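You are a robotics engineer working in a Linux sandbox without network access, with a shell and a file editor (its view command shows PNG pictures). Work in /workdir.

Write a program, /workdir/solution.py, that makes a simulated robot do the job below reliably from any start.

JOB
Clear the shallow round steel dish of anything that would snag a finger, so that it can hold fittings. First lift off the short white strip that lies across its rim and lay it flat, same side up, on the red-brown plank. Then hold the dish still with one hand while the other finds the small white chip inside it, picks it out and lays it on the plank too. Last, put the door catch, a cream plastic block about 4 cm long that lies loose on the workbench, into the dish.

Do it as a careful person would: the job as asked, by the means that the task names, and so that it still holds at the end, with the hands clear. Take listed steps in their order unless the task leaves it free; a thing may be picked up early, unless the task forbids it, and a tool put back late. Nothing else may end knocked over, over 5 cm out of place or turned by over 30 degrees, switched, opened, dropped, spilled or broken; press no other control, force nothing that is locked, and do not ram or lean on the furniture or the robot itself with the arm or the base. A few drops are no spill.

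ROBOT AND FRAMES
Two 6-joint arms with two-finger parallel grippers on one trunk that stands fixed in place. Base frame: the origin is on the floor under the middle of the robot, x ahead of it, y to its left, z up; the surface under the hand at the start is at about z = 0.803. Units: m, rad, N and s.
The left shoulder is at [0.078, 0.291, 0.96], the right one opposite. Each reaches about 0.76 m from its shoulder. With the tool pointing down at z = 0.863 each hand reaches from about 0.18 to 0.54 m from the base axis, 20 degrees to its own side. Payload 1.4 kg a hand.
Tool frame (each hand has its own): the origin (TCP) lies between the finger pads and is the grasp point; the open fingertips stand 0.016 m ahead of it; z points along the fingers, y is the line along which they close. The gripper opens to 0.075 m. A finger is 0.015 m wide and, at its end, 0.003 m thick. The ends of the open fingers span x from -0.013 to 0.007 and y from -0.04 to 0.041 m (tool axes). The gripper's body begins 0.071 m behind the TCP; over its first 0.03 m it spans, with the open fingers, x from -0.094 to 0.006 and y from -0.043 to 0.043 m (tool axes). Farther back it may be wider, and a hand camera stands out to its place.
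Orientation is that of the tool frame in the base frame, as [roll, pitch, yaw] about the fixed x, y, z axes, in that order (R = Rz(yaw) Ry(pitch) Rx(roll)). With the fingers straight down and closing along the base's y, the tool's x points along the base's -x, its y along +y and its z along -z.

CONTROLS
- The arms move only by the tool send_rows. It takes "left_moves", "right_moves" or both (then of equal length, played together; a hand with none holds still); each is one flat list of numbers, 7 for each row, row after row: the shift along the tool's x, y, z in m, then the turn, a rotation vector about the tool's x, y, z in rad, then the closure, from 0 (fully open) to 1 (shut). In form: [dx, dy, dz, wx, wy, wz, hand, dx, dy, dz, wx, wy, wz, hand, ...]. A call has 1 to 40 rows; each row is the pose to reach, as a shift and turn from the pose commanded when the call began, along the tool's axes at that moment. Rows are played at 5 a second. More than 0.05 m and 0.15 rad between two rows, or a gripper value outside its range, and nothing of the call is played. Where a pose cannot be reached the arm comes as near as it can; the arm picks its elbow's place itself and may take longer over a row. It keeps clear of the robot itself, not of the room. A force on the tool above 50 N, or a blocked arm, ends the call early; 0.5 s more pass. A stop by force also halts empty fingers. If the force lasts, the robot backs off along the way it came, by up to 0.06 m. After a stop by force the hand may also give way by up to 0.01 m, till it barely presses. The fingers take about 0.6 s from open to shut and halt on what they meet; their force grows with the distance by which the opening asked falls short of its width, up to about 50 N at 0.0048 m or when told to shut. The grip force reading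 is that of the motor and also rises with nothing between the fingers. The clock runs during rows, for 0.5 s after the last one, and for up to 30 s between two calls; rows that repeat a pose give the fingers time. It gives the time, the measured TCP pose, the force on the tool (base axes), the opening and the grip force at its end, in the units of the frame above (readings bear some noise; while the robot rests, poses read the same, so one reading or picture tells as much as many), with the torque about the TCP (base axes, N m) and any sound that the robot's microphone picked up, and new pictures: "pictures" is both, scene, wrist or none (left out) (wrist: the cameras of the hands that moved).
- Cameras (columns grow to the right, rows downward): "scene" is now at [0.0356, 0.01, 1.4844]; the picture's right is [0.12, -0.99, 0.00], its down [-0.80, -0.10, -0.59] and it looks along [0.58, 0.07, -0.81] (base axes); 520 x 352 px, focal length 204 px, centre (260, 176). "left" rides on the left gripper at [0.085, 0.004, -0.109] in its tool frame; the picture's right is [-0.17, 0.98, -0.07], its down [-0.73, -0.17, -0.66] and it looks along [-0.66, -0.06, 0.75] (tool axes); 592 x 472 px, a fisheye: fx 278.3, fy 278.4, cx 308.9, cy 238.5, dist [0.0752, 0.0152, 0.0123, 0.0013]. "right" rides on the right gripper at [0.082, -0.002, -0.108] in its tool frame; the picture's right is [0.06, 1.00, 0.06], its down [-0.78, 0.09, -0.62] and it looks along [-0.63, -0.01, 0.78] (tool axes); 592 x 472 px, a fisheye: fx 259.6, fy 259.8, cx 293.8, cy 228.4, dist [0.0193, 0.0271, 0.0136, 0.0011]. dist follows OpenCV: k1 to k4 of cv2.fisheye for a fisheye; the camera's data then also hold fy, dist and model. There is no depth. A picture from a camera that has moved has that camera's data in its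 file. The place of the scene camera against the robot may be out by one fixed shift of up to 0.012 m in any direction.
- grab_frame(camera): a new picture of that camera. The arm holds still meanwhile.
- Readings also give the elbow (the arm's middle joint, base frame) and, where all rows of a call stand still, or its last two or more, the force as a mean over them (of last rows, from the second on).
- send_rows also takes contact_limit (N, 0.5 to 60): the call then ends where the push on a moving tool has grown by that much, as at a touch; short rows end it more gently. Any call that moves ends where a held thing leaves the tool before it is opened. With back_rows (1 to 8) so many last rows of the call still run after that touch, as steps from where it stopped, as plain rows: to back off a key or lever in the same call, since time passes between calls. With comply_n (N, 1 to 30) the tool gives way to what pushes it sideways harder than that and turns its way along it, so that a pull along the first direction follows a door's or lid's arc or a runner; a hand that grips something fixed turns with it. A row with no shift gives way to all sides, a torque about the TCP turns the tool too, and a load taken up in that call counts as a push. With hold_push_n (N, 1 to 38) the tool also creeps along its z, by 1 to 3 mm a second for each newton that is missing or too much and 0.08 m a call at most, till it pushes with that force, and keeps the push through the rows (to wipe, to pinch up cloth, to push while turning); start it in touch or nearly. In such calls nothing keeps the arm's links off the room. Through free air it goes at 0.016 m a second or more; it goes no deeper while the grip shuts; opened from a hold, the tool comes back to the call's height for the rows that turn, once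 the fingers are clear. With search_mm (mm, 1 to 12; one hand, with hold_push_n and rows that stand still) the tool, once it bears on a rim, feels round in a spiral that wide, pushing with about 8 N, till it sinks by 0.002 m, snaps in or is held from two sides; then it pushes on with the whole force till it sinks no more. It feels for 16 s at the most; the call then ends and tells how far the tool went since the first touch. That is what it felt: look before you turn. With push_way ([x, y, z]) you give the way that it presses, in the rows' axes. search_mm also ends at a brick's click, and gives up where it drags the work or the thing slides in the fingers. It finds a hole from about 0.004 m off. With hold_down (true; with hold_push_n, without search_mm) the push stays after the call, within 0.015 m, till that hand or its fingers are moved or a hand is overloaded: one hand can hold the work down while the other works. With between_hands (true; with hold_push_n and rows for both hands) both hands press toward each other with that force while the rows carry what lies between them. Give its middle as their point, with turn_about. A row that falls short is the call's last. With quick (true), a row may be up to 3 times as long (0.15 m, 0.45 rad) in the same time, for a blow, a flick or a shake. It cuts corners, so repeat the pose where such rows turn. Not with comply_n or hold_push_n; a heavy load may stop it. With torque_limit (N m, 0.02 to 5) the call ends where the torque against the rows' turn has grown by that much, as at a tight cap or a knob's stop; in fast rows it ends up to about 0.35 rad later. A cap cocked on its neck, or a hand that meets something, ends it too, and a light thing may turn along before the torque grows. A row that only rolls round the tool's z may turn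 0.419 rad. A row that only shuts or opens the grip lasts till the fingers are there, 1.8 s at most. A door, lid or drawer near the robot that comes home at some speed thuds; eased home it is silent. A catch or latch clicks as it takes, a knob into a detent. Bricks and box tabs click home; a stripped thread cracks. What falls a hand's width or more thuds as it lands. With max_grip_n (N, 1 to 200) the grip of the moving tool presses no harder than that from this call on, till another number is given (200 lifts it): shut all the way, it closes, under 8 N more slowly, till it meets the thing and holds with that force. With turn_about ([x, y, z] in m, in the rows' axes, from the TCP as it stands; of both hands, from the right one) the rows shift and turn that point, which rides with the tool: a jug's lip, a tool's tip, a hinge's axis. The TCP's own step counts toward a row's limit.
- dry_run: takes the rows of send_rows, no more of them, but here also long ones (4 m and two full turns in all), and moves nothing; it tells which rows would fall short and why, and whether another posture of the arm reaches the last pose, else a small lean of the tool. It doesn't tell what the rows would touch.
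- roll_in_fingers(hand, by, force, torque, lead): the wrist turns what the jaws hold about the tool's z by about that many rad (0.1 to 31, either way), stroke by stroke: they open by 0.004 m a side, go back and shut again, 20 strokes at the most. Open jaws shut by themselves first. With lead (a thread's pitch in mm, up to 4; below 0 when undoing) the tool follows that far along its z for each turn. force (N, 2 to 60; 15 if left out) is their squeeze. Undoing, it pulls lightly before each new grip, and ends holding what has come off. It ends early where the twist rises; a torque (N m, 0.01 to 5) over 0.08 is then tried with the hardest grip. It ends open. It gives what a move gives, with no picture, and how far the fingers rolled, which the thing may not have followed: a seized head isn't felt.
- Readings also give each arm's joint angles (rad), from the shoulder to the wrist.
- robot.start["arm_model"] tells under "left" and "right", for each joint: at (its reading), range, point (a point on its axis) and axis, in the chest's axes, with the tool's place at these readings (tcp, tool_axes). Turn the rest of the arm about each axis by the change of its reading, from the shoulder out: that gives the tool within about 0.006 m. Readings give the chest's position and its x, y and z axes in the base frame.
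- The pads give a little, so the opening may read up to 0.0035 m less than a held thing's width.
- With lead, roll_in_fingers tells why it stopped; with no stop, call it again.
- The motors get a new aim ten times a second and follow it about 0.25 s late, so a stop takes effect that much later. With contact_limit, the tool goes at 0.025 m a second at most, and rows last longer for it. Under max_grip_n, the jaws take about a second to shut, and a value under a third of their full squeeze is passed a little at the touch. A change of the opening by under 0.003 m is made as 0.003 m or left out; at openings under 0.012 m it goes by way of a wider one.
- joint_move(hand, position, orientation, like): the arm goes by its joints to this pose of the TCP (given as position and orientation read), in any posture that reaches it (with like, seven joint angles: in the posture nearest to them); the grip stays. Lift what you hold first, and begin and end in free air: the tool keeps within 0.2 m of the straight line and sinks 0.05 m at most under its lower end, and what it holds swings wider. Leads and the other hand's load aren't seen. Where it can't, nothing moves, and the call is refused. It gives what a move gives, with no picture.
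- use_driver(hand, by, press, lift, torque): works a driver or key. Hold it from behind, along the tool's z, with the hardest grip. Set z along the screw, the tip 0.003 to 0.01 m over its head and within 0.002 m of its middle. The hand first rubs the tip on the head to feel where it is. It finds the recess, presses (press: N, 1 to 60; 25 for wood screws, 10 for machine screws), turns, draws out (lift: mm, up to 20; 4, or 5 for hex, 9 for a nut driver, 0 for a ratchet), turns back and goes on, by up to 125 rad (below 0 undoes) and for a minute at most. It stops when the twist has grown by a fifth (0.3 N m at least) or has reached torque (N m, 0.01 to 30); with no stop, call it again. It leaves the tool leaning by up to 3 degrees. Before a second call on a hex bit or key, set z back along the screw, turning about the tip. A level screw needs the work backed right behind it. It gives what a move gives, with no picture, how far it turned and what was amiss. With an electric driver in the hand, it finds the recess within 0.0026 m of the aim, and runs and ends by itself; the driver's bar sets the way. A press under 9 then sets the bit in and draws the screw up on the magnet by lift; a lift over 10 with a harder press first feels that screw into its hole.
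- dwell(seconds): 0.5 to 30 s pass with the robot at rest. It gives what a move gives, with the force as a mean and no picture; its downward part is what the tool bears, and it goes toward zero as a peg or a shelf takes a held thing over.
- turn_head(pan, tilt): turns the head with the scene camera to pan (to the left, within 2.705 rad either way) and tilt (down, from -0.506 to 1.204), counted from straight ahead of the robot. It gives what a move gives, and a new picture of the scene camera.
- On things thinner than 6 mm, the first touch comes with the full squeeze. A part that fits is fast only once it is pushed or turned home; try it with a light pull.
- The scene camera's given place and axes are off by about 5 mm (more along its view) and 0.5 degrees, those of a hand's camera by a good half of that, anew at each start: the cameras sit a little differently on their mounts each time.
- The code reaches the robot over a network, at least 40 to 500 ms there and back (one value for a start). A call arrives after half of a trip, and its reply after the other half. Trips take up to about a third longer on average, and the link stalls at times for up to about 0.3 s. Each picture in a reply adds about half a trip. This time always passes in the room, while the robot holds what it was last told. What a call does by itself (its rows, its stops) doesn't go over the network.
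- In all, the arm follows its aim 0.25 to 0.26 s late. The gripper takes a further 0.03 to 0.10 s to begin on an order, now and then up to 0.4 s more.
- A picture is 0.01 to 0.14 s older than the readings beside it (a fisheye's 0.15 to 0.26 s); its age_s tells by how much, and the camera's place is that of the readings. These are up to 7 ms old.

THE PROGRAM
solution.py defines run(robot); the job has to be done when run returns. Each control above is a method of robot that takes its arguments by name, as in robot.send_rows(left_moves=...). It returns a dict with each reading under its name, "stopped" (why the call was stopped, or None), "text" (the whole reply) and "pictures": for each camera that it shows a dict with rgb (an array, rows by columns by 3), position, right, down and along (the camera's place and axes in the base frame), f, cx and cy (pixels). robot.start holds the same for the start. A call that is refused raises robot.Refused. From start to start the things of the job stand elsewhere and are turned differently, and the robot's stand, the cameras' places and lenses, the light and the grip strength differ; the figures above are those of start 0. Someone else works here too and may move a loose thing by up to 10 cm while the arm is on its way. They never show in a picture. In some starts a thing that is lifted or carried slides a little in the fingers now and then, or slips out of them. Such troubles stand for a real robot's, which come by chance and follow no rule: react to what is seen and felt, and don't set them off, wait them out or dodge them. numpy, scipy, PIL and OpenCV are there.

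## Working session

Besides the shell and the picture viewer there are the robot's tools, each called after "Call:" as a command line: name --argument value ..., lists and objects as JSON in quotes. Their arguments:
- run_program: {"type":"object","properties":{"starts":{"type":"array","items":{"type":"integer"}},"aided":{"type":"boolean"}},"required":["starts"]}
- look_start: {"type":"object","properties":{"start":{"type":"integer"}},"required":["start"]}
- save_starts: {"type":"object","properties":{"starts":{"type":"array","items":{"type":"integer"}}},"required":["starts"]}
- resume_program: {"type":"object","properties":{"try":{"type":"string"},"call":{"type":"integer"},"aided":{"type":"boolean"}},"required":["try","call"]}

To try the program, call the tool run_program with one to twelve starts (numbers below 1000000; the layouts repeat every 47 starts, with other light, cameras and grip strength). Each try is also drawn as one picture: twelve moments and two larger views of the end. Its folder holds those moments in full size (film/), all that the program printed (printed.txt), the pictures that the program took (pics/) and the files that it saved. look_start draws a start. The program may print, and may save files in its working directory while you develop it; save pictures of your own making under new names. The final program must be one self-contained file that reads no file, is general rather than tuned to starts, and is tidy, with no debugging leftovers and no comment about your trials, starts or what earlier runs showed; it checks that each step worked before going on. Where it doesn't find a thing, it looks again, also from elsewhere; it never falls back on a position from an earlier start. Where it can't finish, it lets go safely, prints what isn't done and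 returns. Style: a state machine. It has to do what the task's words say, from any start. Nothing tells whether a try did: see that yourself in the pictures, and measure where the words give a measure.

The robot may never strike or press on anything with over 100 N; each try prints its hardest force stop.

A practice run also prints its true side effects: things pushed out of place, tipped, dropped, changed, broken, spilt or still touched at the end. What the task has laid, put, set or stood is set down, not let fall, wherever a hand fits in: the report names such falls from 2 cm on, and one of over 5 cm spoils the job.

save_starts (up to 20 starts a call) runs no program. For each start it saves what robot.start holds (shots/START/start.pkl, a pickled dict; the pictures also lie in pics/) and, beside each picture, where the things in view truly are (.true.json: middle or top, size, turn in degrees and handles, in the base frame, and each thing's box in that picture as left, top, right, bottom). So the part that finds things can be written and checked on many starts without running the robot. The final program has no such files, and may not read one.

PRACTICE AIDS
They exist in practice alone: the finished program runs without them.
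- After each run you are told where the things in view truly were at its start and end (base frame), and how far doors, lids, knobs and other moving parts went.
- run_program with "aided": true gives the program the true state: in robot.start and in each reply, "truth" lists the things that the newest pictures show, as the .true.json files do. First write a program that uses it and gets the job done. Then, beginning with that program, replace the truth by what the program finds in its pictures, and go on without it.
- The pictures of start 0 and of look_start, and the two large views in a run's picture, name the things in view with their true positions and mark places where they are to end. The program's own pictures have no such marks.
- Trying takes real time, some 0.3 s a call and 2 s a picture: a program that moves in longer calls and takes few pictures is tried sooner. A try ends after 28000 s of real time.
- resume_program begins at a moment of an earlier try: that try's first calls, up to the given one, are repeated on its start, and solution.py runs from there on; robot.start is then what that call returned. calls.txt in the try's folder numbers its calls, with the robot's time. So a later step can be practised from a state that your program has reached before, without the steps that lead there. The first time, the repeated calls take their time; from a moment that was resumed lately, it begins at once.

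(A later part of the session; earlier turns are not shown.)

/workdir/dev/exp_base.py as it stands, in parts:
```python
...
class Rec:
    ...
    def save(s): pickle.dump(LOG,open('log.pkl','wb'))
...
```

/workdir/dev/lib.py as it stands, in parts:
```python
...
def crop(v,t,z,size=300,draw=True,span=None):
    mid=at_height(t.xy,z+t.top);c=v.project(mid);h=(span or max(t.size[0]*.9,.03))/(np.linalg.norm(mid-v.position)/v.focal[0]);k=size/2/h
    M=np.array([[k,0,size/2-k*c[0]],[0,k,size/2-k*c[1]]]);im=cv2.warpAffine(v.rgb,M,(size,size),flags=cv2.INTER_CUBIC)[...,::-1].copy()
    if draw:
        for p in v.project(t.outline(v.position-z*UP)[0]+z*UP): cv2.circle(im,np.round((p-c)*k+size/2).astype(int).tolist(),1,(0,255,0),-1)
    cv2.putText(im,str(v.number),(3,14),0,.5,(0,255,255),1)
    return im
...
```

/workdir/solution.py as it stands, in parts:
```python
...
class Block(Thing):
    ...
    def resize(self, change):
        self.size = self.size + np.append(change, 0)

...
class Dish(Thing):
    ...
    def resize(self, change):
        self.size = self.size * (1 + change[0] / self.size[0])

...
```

View /workdir/view/ends_024.png

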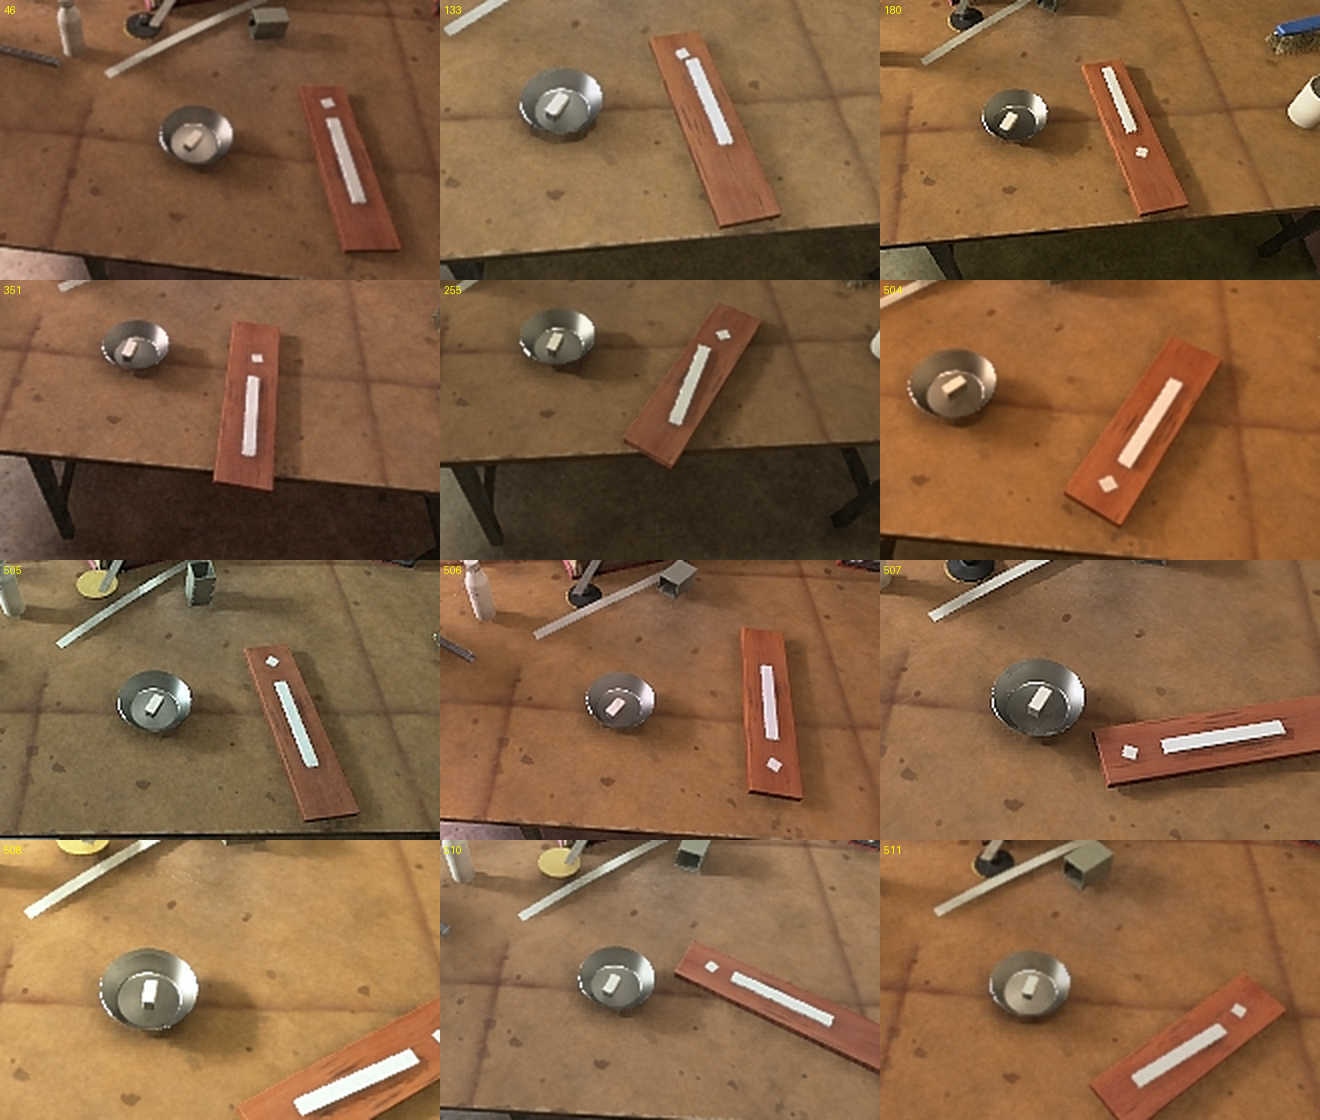

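View /workdir/view/chip_024_133.png

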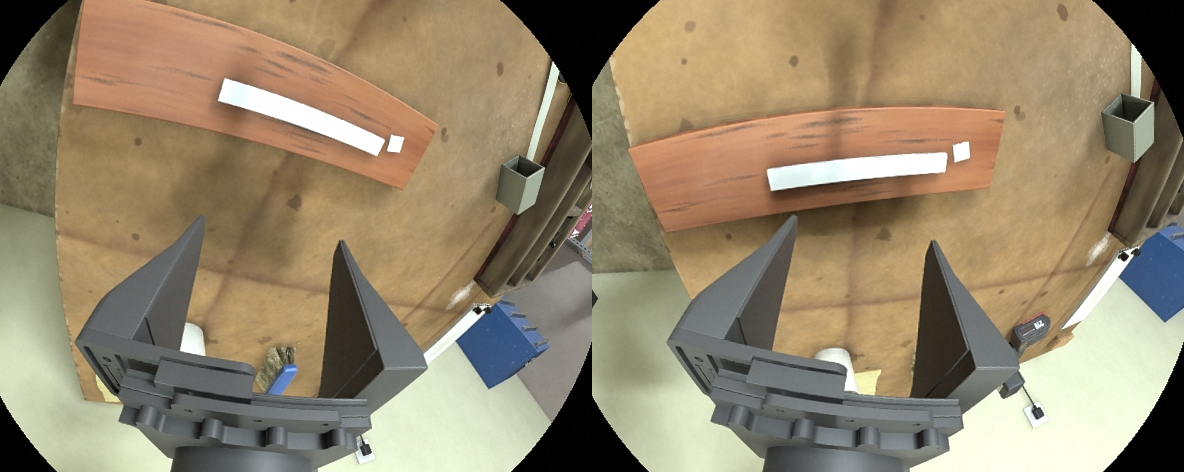

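Call:
run_program --starts '[987,990,993,996,999,1002,1005,1008,1011,1014,1017,1020]'

```text
start 987: the program ran to its end; ended at 390 s after 148 calls; force stops 0; side effects: none; picture: runs/025_start987/film.png
truly, at the start (base frame, m): short trim strip middle [0.495, 0.116, 0.843], turned 96.0 degrees; hardwood plank middle [0.529, -0.198, 0.812], turned 44.0 degrees; steel parts dish middle [0.495, 0.116, 0.821], turned 96.0 degrees; plastic chip middle [0.497, 0.092, 0.808], turned 96.0 degrees; door catch middle [0.461, 0.243, 0.813], turned -176.0 degrees
truly, at the end (base frame, m): short trim strip middle [0.528, -0.201, 0.823], turned 44.0 degrees; hardwood plank middle [0.529, -0.198, 0.812], turned 44.0 degrees; steel parts dish middle [0.493, 0.117, 0.821], turned 93.0 degrees; door catch middle [0.493, 0.118, 0.817], turned 129.0 degrees; screw tub middle [0.509, -0.526, 0.845], turned 56.0 degrees
Done: the strip and the chip lie on the plank, the door catch in the dish.

start 990: the program ran to its end; ended at 399 s after 151 calls; force stops 0; side effects: none; picture: runs/025_start990/film.png
truly, at the start (base frame, m): short trim strip middle [0.458, -0.06, 0.839], turned 84.0 degrees; hardwood plank middle [0.393, -0.356, 0.81], turned 96.0 degrees; steel parts dish middle [0.458, -0.06, 0.818], turned 84.0 degrees; plastic chip middle [0.455, -0.083, 0.806], turned 84.0 degrees; door catch middle [0.457, 0.127, 0.813], turned -32.0 degrees
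truly, at the end (base frame, m): short trim strip middle [0.388, -0.345, 0.821], turned 97.0 degrees; hardwood plank middle [0.392, -0.356, 0.81], turned 96.0 degrees; steel parts dish middle [0.46, -0.06, 0.818], turned 86.0 degrees; plastic chip middle [0.376, -0.218, 0.82], turned 66.0 degrees; door catch middle [0.455, -0.058, 0.817], turned -119.0 degrees; screw tub middle [0.395, -0.65, 0.844], turned 79.0 degrees; yellow duster middle [0.305, -0.877, 0.802], its own corners [[0.433, -1.019, 0.802], [0.448, -0.759, 0.802], [0.185, -0.741, 0.802], [0.171, -1.001, 0.802]], 100% lying open
truly, parts that move: blower trigger slides from 0 (shut) to 7 (open) mm: -0 at the start, -0 to -0 on the way, -0 at the end; battery release button slides from 0 (shut) to 4 (open) mm: -0 at the start, -0 to -0 on the way, -0 at the end
Done: the strip and the chip lie on the plank, the door catch in the dish.

start 993: the program ran to its end; ended at 328 s after 148 calls; force stops 0; side effects: none; picture: runs/025_start993/film.png
truly, at the start (base frame, m): short trim strip middle [0.433, -0.053, 0.843], turned 88.0 degrees; hardwood plank middle [0.417, -0.356, 0.814], turned 92.0 degrees; steel parts dish middle [0.433, -0.053, 0.823], turned 88.0 degrees; plastic chip middle [0.432, -0.076, 0.811], turned 88.0 degrees; door catch middle [0.343, 0.132, 0.817], turned 100.0 degrees; bottle cap middle [0.662, 0.263, 0.949], turned -67.0 degrees; refill bottle middle [0.662, 0.263, 0.879], turned -67.0 degrees; battery release button middle [0.666, 0.537, 0.966], slid to -0.0 (shut 0.0, open 0.004); blower trigger middle [0.59, 0.637, 0.964], slid to -0.0 (shut 0.0, open 0.007); large battery pack middle [0.671, 0.53, 0.908], turned 37.0 degrees
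truly, at the end (base frame, m): short trim strip middle [0.415, -0.343, 0.826], turned 92.0 degrees; hardwood plank middle [0.415, -0.355, 0.814], turned 92.0 degrees; steel parts dish middle [0.434, -0.053, 0.823], turned 90.0 degrees; plastic chip middle [0.412, -0.215, 0.825], turned 62.0 degrees; door catch middle [0.435, -0.055, 0.821], turned 71.0 degrees; screw tub middle [0.42, -0.694, 0.848], turned 38.0 degrees; blower trigger middle [0.59, 0.637, 0.964], slid to -0.0 (shut 0.0, open 0.007)
truly, parts that move: battery release button slides from 0 (shut) to 4 (open) mm: -0 at the start, -0 to -0 on the way, -0 at the end; blower trigger slides from 0 (shut) to 7 (open) mm: -0 at the start, -0 to -0 on the way, -0 at the end; charge gauge key slides from 0 (shut) to 2 (open) mm: -0 at the start, -0 to -0 on the way, -0 at the end
Done: the strip and the chip lie on the plank, the door catch in the dish.

start 996: the program ran to its end; ended at 353 s after 145 calls; force stops 0; side effects: none; picture: runs/025_start996/film.png
truly, at the start (base frame, m): short trim strip middle [0.483, -0.006, 0.834], turned 95.0 degrees; hardwood plank middle [0.483, -0.328, 0.805], turned -7.0 degrees; steel parts dish middle [0.483, -0.006, 0.814], turned 95.0 degrees; door catch middle [0.353, 0.056, 0.807], turned 42.0 degrees
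truly, at the end (base frame, m): short trim strip middle [0.479, -0.327, 0.816], turned -8.0 degrees; hardwood plank middle [0.484, -0.329, 0.805], turned -7.0 degrees; steel parts dish middle [0.484, -0.006, 0.814], turned 96.0 degrees; plastic chip middle [0.353, -0.31, 0.815], turned 23.0 degrees; door catch middle [0.48, -0.005, 0.811], turned 50.0 degrees; screw tub middle [0.522, -0.61, 0.839], turned 64.0 degrees
Done: the strip and the chip lie on the plank, the door catch in the dish.

start 999: the program ran to its end; ended at 414 s after 160 calls; force stops 0; side effects: none; picture: runs/025_start999/film.png
truly, at the start (base frame, m): short trim strip middle [0.485, -0.064, 0.844], turned 84.0 degrees; hardwood plank middle [0.386, -0.266, 0.814], turned 179.0 degrees; steel parts dish middle [0.485, -0.064, 0.823], turned 84.0 degrees; plastic chip middle [0.483, -0.087, 0.81], turned 84.0 degrees; door catch middle [0.52, 0.18, 0.817], turned -41.0 degrees; bottle cap middle [0.724, 0.205, 0.949], turned -80.0 degrees
truly, at the end (base frame, m): short trim strip middle [0.384, -0.269, 0.825], turned -1.0 degrees; hardwood plank middle [0.385, -0.267, 0.814], turned 179.0 degrees; steel parts dish middle [0.49, -0.062, 0.823], turned 88.0 degrees; plastic chip middle [0.525, -0.272, 0.824], turned 59.0 degrees; door catch middle [0.482, -0.055, 0.821], turned -121.0 degrees; screw tub middle [0.395, -0.666, 0.848], turned 72.0 degrees
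truly, parts that move: spray button slides from 0 (shut) to 4 (open) mm: -0 at the start, -0 to -0 on the way, -0 at the end
Done: the strip and the chip lie on the plank, the door catch in the dish.

start 1002: the program ran to its end; ended at 411 s after 165 calls; force stops 0; side effects: none; picture: runs/025_start1002/film.png
truly, at the start (base frame, m): short trim strip middle [0.483, -0.011, 0.841], turned 89.0 degrees; hardwood plank middle [0.368, -0.315, 0.811], turned 52.0 degrees; steel parts dish middle [0.483, -0.011, 0.82], turned 89.0 degrees; plastic chip middle [0.483, -0.035, 0.808], turned 89.0 degrees; door catch middle [0.355, 0.157, 0.814], turned -180.0 degrees
truly, at the end (base frame, m): short trim strip middle [0.374, -0.309, 0.822], turned 52.0 degrees; hardwood plank middle [0.368, -0.315, 0.811], turned 52.0 degrees; steel parts dish middle [0.486, -0.011, 0.82], turned 90.0 degrees; plastic chip middle [0.452, -0.208, 0.821], turned 52.0 degrees; door catch middle [0.485, -0.01, 0.818], turned -140.0 degrees; screw tub middle [0.425, -0.647, 0.845], turned 43.0 degrees
take: the door catch is no longer where it was
Done: the strip and the chip lie on the plank, the door catch in the dish.

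start 1005: the program ran to its end; ended at 366 s after 161 calls; force stops 0; side effects: none; picture: runs/025_start1005/film.png
truly, at the start (base frame, m): short trim strip middle [0.473, 0.06, 0.843], turned 86.0 degrees; hardwood plank middle [0.476, -0.245, 0.814], turned 90.0 degrees; steel parts dish middle [0.473, 0.06, 0.822], turned 86.0 degrees; plastic chip middle [0.472, 0.036, 0.81], turned 86.0 degrees; door catch middle [0.526, 0.288, 0.815], turned -45.0 degrees; screw tub middle [0.447, -0.529, 0.847], turned 66.0 degrees; hand brush middle [0.603, -0.7, 0.843], turned 96.0 degrees; steel tube offcut middle [0.783, -0.113, 0.832], turned 148.0 degrees
truly, at the end (base frame, m): short trim strip middle [0.476, -0.232, 0.826], turned 90.0 degrees; hardwood plank middle [0.474, -0.244, 0.814], turned 90.0 degrees; steel parts dish middle [0.477, 0.061, 0.822], turned 90.0 degrees; plastic chip middle [0.475, -0.102, 0.824], turned 75.0 degrees; door catch middle [0.479, 0.06, 0.819], turned -80.0 degrees; screw tub middle [0.447, -0.529, 0.847], turned 66.0 degrees; yellow duster middle [0.357, -0.763, 0.805], its own corners [[0.492, -0.899, 0.805], [0.494, -0.639, 0.805], [0.231, -0.633, 0.805], [0.229, -0.893, 0.805]], 100% lying open
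truly, parts that move: blower trigger slides from 0 (shut) to 7 (open) mm: -0 at the start, -0 to -0 on the way, -0 at the end
Done: the strip and the chip lie on the plank, the door catch in the dish.

start 1008: the program ran to its end; ended at 354 s after 160 calls; force stops 0; side effects: none; picture: runs/025_start1008/film.png
truly, at the start (base frame, m): short trim strip middle [0.456, -0.016, 0.84], turned 93.0 degrees; hardwood plank middle [0.382, -0.241, 0.811], turned 29.0 degrees; steel parts dish middle [0.456, -0.016, 0.82], turned 93.0 degrees; plastic chip middle [0.457, -0.039, 0.807], turned 93.0 degrees; door catch middle [0.403, 0.219, 0.813], turned 146.0 degrees
truly, at the end (base frame, m): short trim strip middle [0.379, -0.239, 0.822], turned 29.0 degrees; hardwood plank middle [0.382, -0.241, 0.811], turned 29.0 degrees; steel parts dish middle [0.455, -0.015, 0.82], turned 93.0 degrees; plastic chip middle [0.494, -0.18, 0.821], turned 59.0 degrees; door catch middle [0.454, -0.018, 0.816], turned 100.0 degrees; screw tub middle [0.472, -0.598, 0.845], turned 141.0 degrees; blower trigger middle [0.524, 0.668, 0.961], slid to -0.0 (shut 0.0, open 0.007); cordless blower middle [0.52, 0.676, 0.901], turned 30.0 degrees; battery release button middle [0.587, 0.559, 0.962], slid to -0.0 (shut 0.0, open 0.004); large battery pack middle [0.591, 0.552, 0.905], turned 30.0 degrees
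truly, parts that move: battery release button slides from 0 (shut) to 4 (open) mm: -0 at the start, -0 to -0 on the way, -0 at the end; blower trigger slides from 0 (shut) to 7 (open) mm: -0 at the start, -0 to -0 on the way, -0 at the end; charge gauge key slides from 0 (shut) to 2 (open) mm: -0 at the start, -0 to -0 on the way, -0 at the end
Done: the strip and the chip lie on the plank, the door catch in the dish.

start 1011: the program ran to its end; ended at 410 s after 166 calls; force stops 0; side effects: none; picture: runs/025_start1011/film.png
truly, at the start (base frame, m): short trim strip middle [0.45, -0.068, 0.845], turned 88.0 degrees; hardwood plank middle [0.417, -0.353, 0.816], turned -120.0 degrees; steel parts dish middle [0.45, -0.068, 0.825], turned 88.0 degrees; plastic chip middle [0.449, -0.092, 0.812], turned 88.0 degrees; door catch middle [0.369, 0.172, 0.818], turned 127.0 degrees; bottle cap middle [0.694, 0.292, 0.951], turned -155.0 degrees; refill bottle middle [0.694, 0.292, 0.881], turned -155.0 degrees; blower trigger middle [0.647, 0.569, 0.966], slid to -0.0 (shut 0.0, open 0.007)
truly, at the end (base frame, m): short trim strip middle [0.421, -0.345, 0.827], turned 59.0 degrees; hardwood plank middle [0.417, -0.353, 0.816], turned -120.0 degrees; steel parts dish middle [0.452, -0.067, 0.825], turned 90.0 degrees; plastic chip middle [0.49, -0.234, 0.826], turned 29.0 degrees; door catch middle [0.439, -0.057, 0.822], turned 61.0 degrees; screw tub middle [0.375, -0.715, 0.85], turned 84.0 degrees
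truly, parts that move: blower trigger slides from 0 (shut) to 7 (open) mm: -0 at the start, -0 to -0 on the way, -0 at the end
take: the door catch is no longer where it was
Done: the strip and the chip lie on the plank, the door catch in the dish.

start 1014: the program ran to its end; ended at 374 s after 151 calls; force stops 0; side effects: none; picture: runs/025_start1014/film.png
truly, at the start (base frame, m): short trim strip middle [0.456, -0.028, 0.833], turned 85.0 degrees; hardwood plank middle [0.411, -0.346, 0.804], turned 60.0 degrees; steel parts dish middle [0.456, -0.028, 0.813], turned 85.0 degrees; plastic chip middle [0.454, -0.051, 0.8], turned 85.0 degrees; door catch middle [0.376, 0.216, 0.805], turned -179.0 degrees
truly, at the end (base frame, m): short trim strip middle [0.417, -0.337, 0.815], turned 61.0 degrees; hardwood plank middle [0.412, -0.346, 0.804], turned 60.0 degrees; steel parts dish middle [0.462, -0.026, 0.813], turned 90.0 degrees; plastic chip middle [0.481, -0.225, 0.813], turned 45.0 degrees; door catch middle [0.459, -0.026, 0.809], turned 100.0 degrees; screw tub middle [0.388, -0.643, 0.838], turned 122.0 degrees; yellow duster middle [0.319, -0.848, 0.796], its own corners [[0.45, -0.987, 0.796], [0.459, -0.727, 0.796], [0.197, -0.714, 0.796], [0.187, -0.974, 0.796]], 100% lying open
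truly, parts that move: blower trigger slides from 0 (shut) to 7 (open) mm: -0 at the start, -0 to -0 on the way, -0 at the end
Done: the strip and the chip lie on the plank, the door catch in the dish.

start 1017: the program ran to its end; ended at 390 s after 165 calls; force stops 0; side effects: none; picture: runs/025_start1017/film.png
truly, at the start (base frame, m): short trim strip middle [0.511, -0.036, 0.844], turned 93.0 degrees; hardwood plank middle [0.485, -0.228, 0.814], turned 8.0 degrees; steel parts dish middle [0.511, -0.036, 0.823], turned 93.0 degrees; plastic chip middle [0.512, -0.06, 0.81], turned 93.0 degrees; door catch middle [0.479, 0.197, 0.816], turned -130.0 degrees; bottle cap middle [0.693, 0.3, 0.948], turned -108.0 degrees; refill bottle middle [0.693, 0.3, 0.879], turned -108.0 degrees
truly, at the end (base frame, m): short trim strip middle [0.485, -0.228, 0.826], turned 8.0 degrees; hardwood plank middle [0.485, -0.228, 0.814], turned 8.0 degrees; steel parts dish middle [0.51, -0.036, 0.823], turned 91.0 degrees; plastic chip middle [0.345, -0.248, 0.825], turned 68.0 degrees; door catch middle [0.499, -0.025, 0.819], turned -129.0 degrees; screw tub middle [0.537, -0.653, 0.847], turned 142.0 degrees; blower trigger middle [0.566, 0.669, 0.964], slid to -0.0 (shut 0.0, open 0.007)
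truly, parts that move: blower trigger slides from 0 (shut) to 7 (open) mm: -0 at the start, -0 to -0 on the way, -0 at the end; battery release button slides from 0 (shut) to 4 (open) mm: -0 at the start, -0 to -0 on the way, -0 at the end
Done: the strip and the chip lie on the plank, the door catch in the dish.

start 1020: the program ran to its end; ended at 354 s after 155 calls; force stops 0; side effects: none; picture: runs/025_start1020/film.png
truly, at the start (base frame, m): short trim strip middle [0.509, 0.064, 0.836], turned 91.0 degrees; hardwood plank middle [0.482, -0.205, 0.806], turned -179.0 degrees; steel parts dish middle [0.509, 0.064, 0.815], turned 91.0 degrees; plastic chip middle [0.509, 0.041, 0.803], turned 91.0 degrees; door catch middle [0.378, 0.209, 0.807], turned 53.0 degrees
truly, at the end (base frame, m): short trim strip middle [0.48, -0.205, 0.818], turned 1.0 degrees; hardwood plank middle [0.482, -0.205, 0.806], turned -179.0 degrees; steel parts dish middle [0.507, 0.066, 0.815], turned 91.0 degrees; plastic chip middle [0.353, -0.208, 0.817], turned 29.0 degrees; door catch middle [0.507, 0.066, 0.811], turned 60.0 degrees; screw tub middle [0.515, -0.561, 0.84], turned 145.0 degrees; yellow duster middle [0.455, -0.765, 0.798], its own corners [[0.599, -0.89, 0.798], [0.582, -0.631, 0.798], [0.319, -0.644, 0.798], [0.336, -0.904, 0.798]], 100% lying open
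Done: the strip and the chip lie on the plank, the door catch in the dish.
```

```bash
cd /workdir; python - <<'E'
import glob,numpy as np
from PIL import Image,ImageDraw
tiles=[]
for s in range(987,1021,3):
    f=sorted(glob.glob(f'runs/025_start{s}/pics/*_scene.png'))[-1]
    im=Image.open(f).convert('RGB').crop((185,105,460,280)).resize((440,280),Image.LANCZOS)
    ImageDraw.Draw(im).text((4,4),str(s),fill=(255,255,0)); tiles.append(im)
M=Image.new('RGB',(1320,1120))
for i,t in enumerate(tiles): M.paste(t,(440*(i%3),280*(i//3)))
M.save('view/ends_025.png')
N=[np.nan]*3
R={987:([0.528,-0.201,0.823],44,[0.529,-0.198,0.812],44,[0.493,0.117,0.821],N,[0.493,0.118,0.817],[0.495,0.116]),
990:([0.388,-0.345,0.821],97,[0.392,-0.356,0.81],96,[0.46,-0.06,0.818],[0.376,-0.218,0.82],[0.455,-0.058,0.817],[0.458,-0.06]),
993:([0.415,-0.343,0.826],92,[0.415,-0.355,0.814],92,[0.434,-0.053,0.823],[0.412,-0.215,0.825],[0.435,-0.055,0.821],[0.433,-0.053]),
996:([0.479,-0.327,0.816],-8,[0.484,-0.329,0.805],-7,[0.484,-0.006,0.814],[0.353,-0.31,0.815],[0.48,-0.005,0.811],[0.483,-0.006]),
999:([0.384,-0.269,0.825],-1,[0.385,-0.267,0.814],179,[0.49,-0.062,0.823],[0.525,-0.272,0.824],[0.482,-0.055,0.821],[0.485,-0.064]),
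1002:([0.374,-0.309,0.822],52,[0.368,-0.315,0.811],52,[0.486,-0.011,0.82],[0.452,-0.208,0.821],[0.485,-0.01,0.818],[0.483,-0.011]),
1005:([0.476,-0.232,0.826],90,[0.474,-0.244,0.814],90,[0.477,0.061,0.822],[0.475,-0.102,0.824],[0.479,0.06,0.819],[0.473,0.06]),
1008:([0.379,-0.239,0.822],29,[0.382,-0.241,0.811],29,[0.455,-0.015,0.82],[0.494,-0.18,0.821],[0.454,-0.018,0.816],[0.456,-0.016]),
1011:([0.421,-0.345,0.827],59,[0.417,-0.353,0.816],-120,[0.452,-0.067,0.825],[0.49,-0.234,0.826],[0.439,-0.057,0.822],[0.45,-0.068]),
1014:([0.417,-0.337,0.815],61,[0.412,-0.346,0.804],60,[0.462,-0.026,0.813],[0.481,-0.225,0.813],[0.459,-0.026,0.809],[0.456,-0.028]),
1017:([0.485,-0.228,0.826],8,[0.485,-0.228,0.814],8,[0.51,-0.036,0.823],[0.345,-0.248,0.825],[0.499,-0.025,0.819],[0.511,-0.036]),
1020:([0.48,-0.205,0.818],1,[0.482,-0.205,0.806],-179,[0.507,0.066,0.815],[0.353,-0.208,0.817],[0.507,0.066,0.811],[0.509,0.064])}
for k,(s,sy,p,py,d,c,ca,d0) in R.items():
    s,p,d,c,ca=map(np.array,(s,p,d,c,ca)); a=np.radians(py); M=np.array([[np.cos(a),-np.sin(a)],[np.sin(a),np.cos(a)]])
    b=np.radians(sy); u=np.array([np.cos(b),np.sin(b)]); v=np.array([-u[1],u[0]])
    cs=np.array([s[:2]+i*0.092*u+j*0.01*v for i in(-1,1) for j in(-1,1)])
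    ms=(np.array([0.175,0.044])-np.abs((cs-p[:2])@M)).min()
    mc=(np.array([0.175,0.044])-np.abs((c-p)[:2]@M)).min()-0.013
    gap=abs((c-s)[:2]@u)-0.092-0.013
    print(k,'strip margin %.0f dz %.0f | chip margin %.0f dz %.0f gap %.0f | catch off %.0f dz %.0f | dish moved %.0f'%tuple(1000*x for x in(ms,s[2]-p[2],mc,c[2]-p[2],gap,np.linalg.norm((ca-d)[:2]),ca[2]-d[2],np.linalg.norm(d[:2]-d0))))
E
cmp solution.py dev/final_024.py && cmp solution.py runs/025_start1020/solution.py && echo "solution.py is the tested file"; tail -3 solution.py
```

```text
987 strip margin 33 dz 11 | chip margin nan dz nan gap nan | catch off 1 dz -4 | dish moved 2
990 strip margin 30 dz 11 | chip margin 23 dz 10 gap 23 | catch off 5 dz -1 | dish moved 2
993 strip margin 34 dz 12 | chip margin 22 dz 11 gap 23 | catch off 2 dz -2 | dish moved 1
996 strip margin 31 dz 11 | chip margin 28 dz 10 gap 22 | catch off 4 dz -3 | dish moved 1
999 strip margin 32 dz 11 | chip margin 22 dz 10 gap 36 | catch off 11 dz -2 | dish moved 5
1002 strip margin 33 dz 11 | chip margin 26 dz 10 gap 23 | catch off 1 dz -2 | dish moved 3
1005 strip margin 32 dz 12 | chip margin 20 dz 10 gap 25 | catch off 2 dz -3 | dish moved 4
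1008 strip margin 31 dz 11 | chip margin 30 dz 10 gap 24 | catch off 3 dz -4 | dish moved 1
1011 strip margin 32 dz 11 | chip margin 22 dz 10 gap 26 | catch off 16 dz -3 | dish moved 2
1014 strip margin 32 dz 11 | chip margin 23 dz 9 gap 24 | catch off 3 dz -4 | dish moved 6
1017 strip margin 34 dz 12 | chip margin 21 dz 11 gap 36 | catch off 16 dz -4 | dish moved 1
1020 strip margin 34 dz 12 | chip margin 30 dz 11 gap 22 | catch off 0 dz -4 | dish moved 3
solution.py is the tested file

def run(robot):
    Job(robot).run()
```

View /workdir/view/ends_025.png

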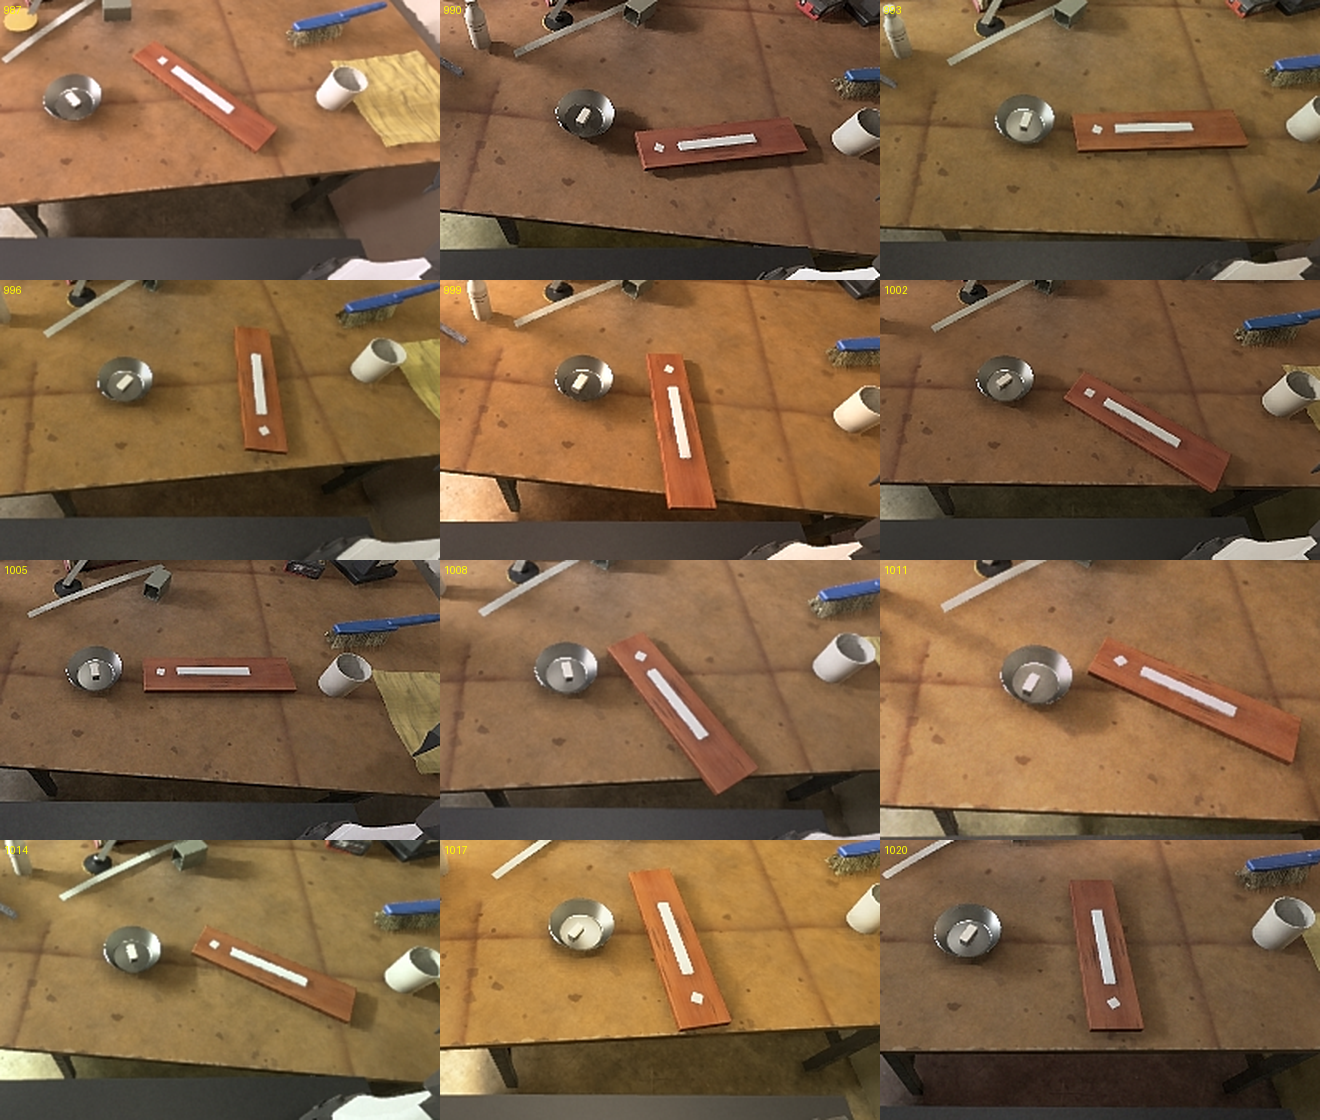

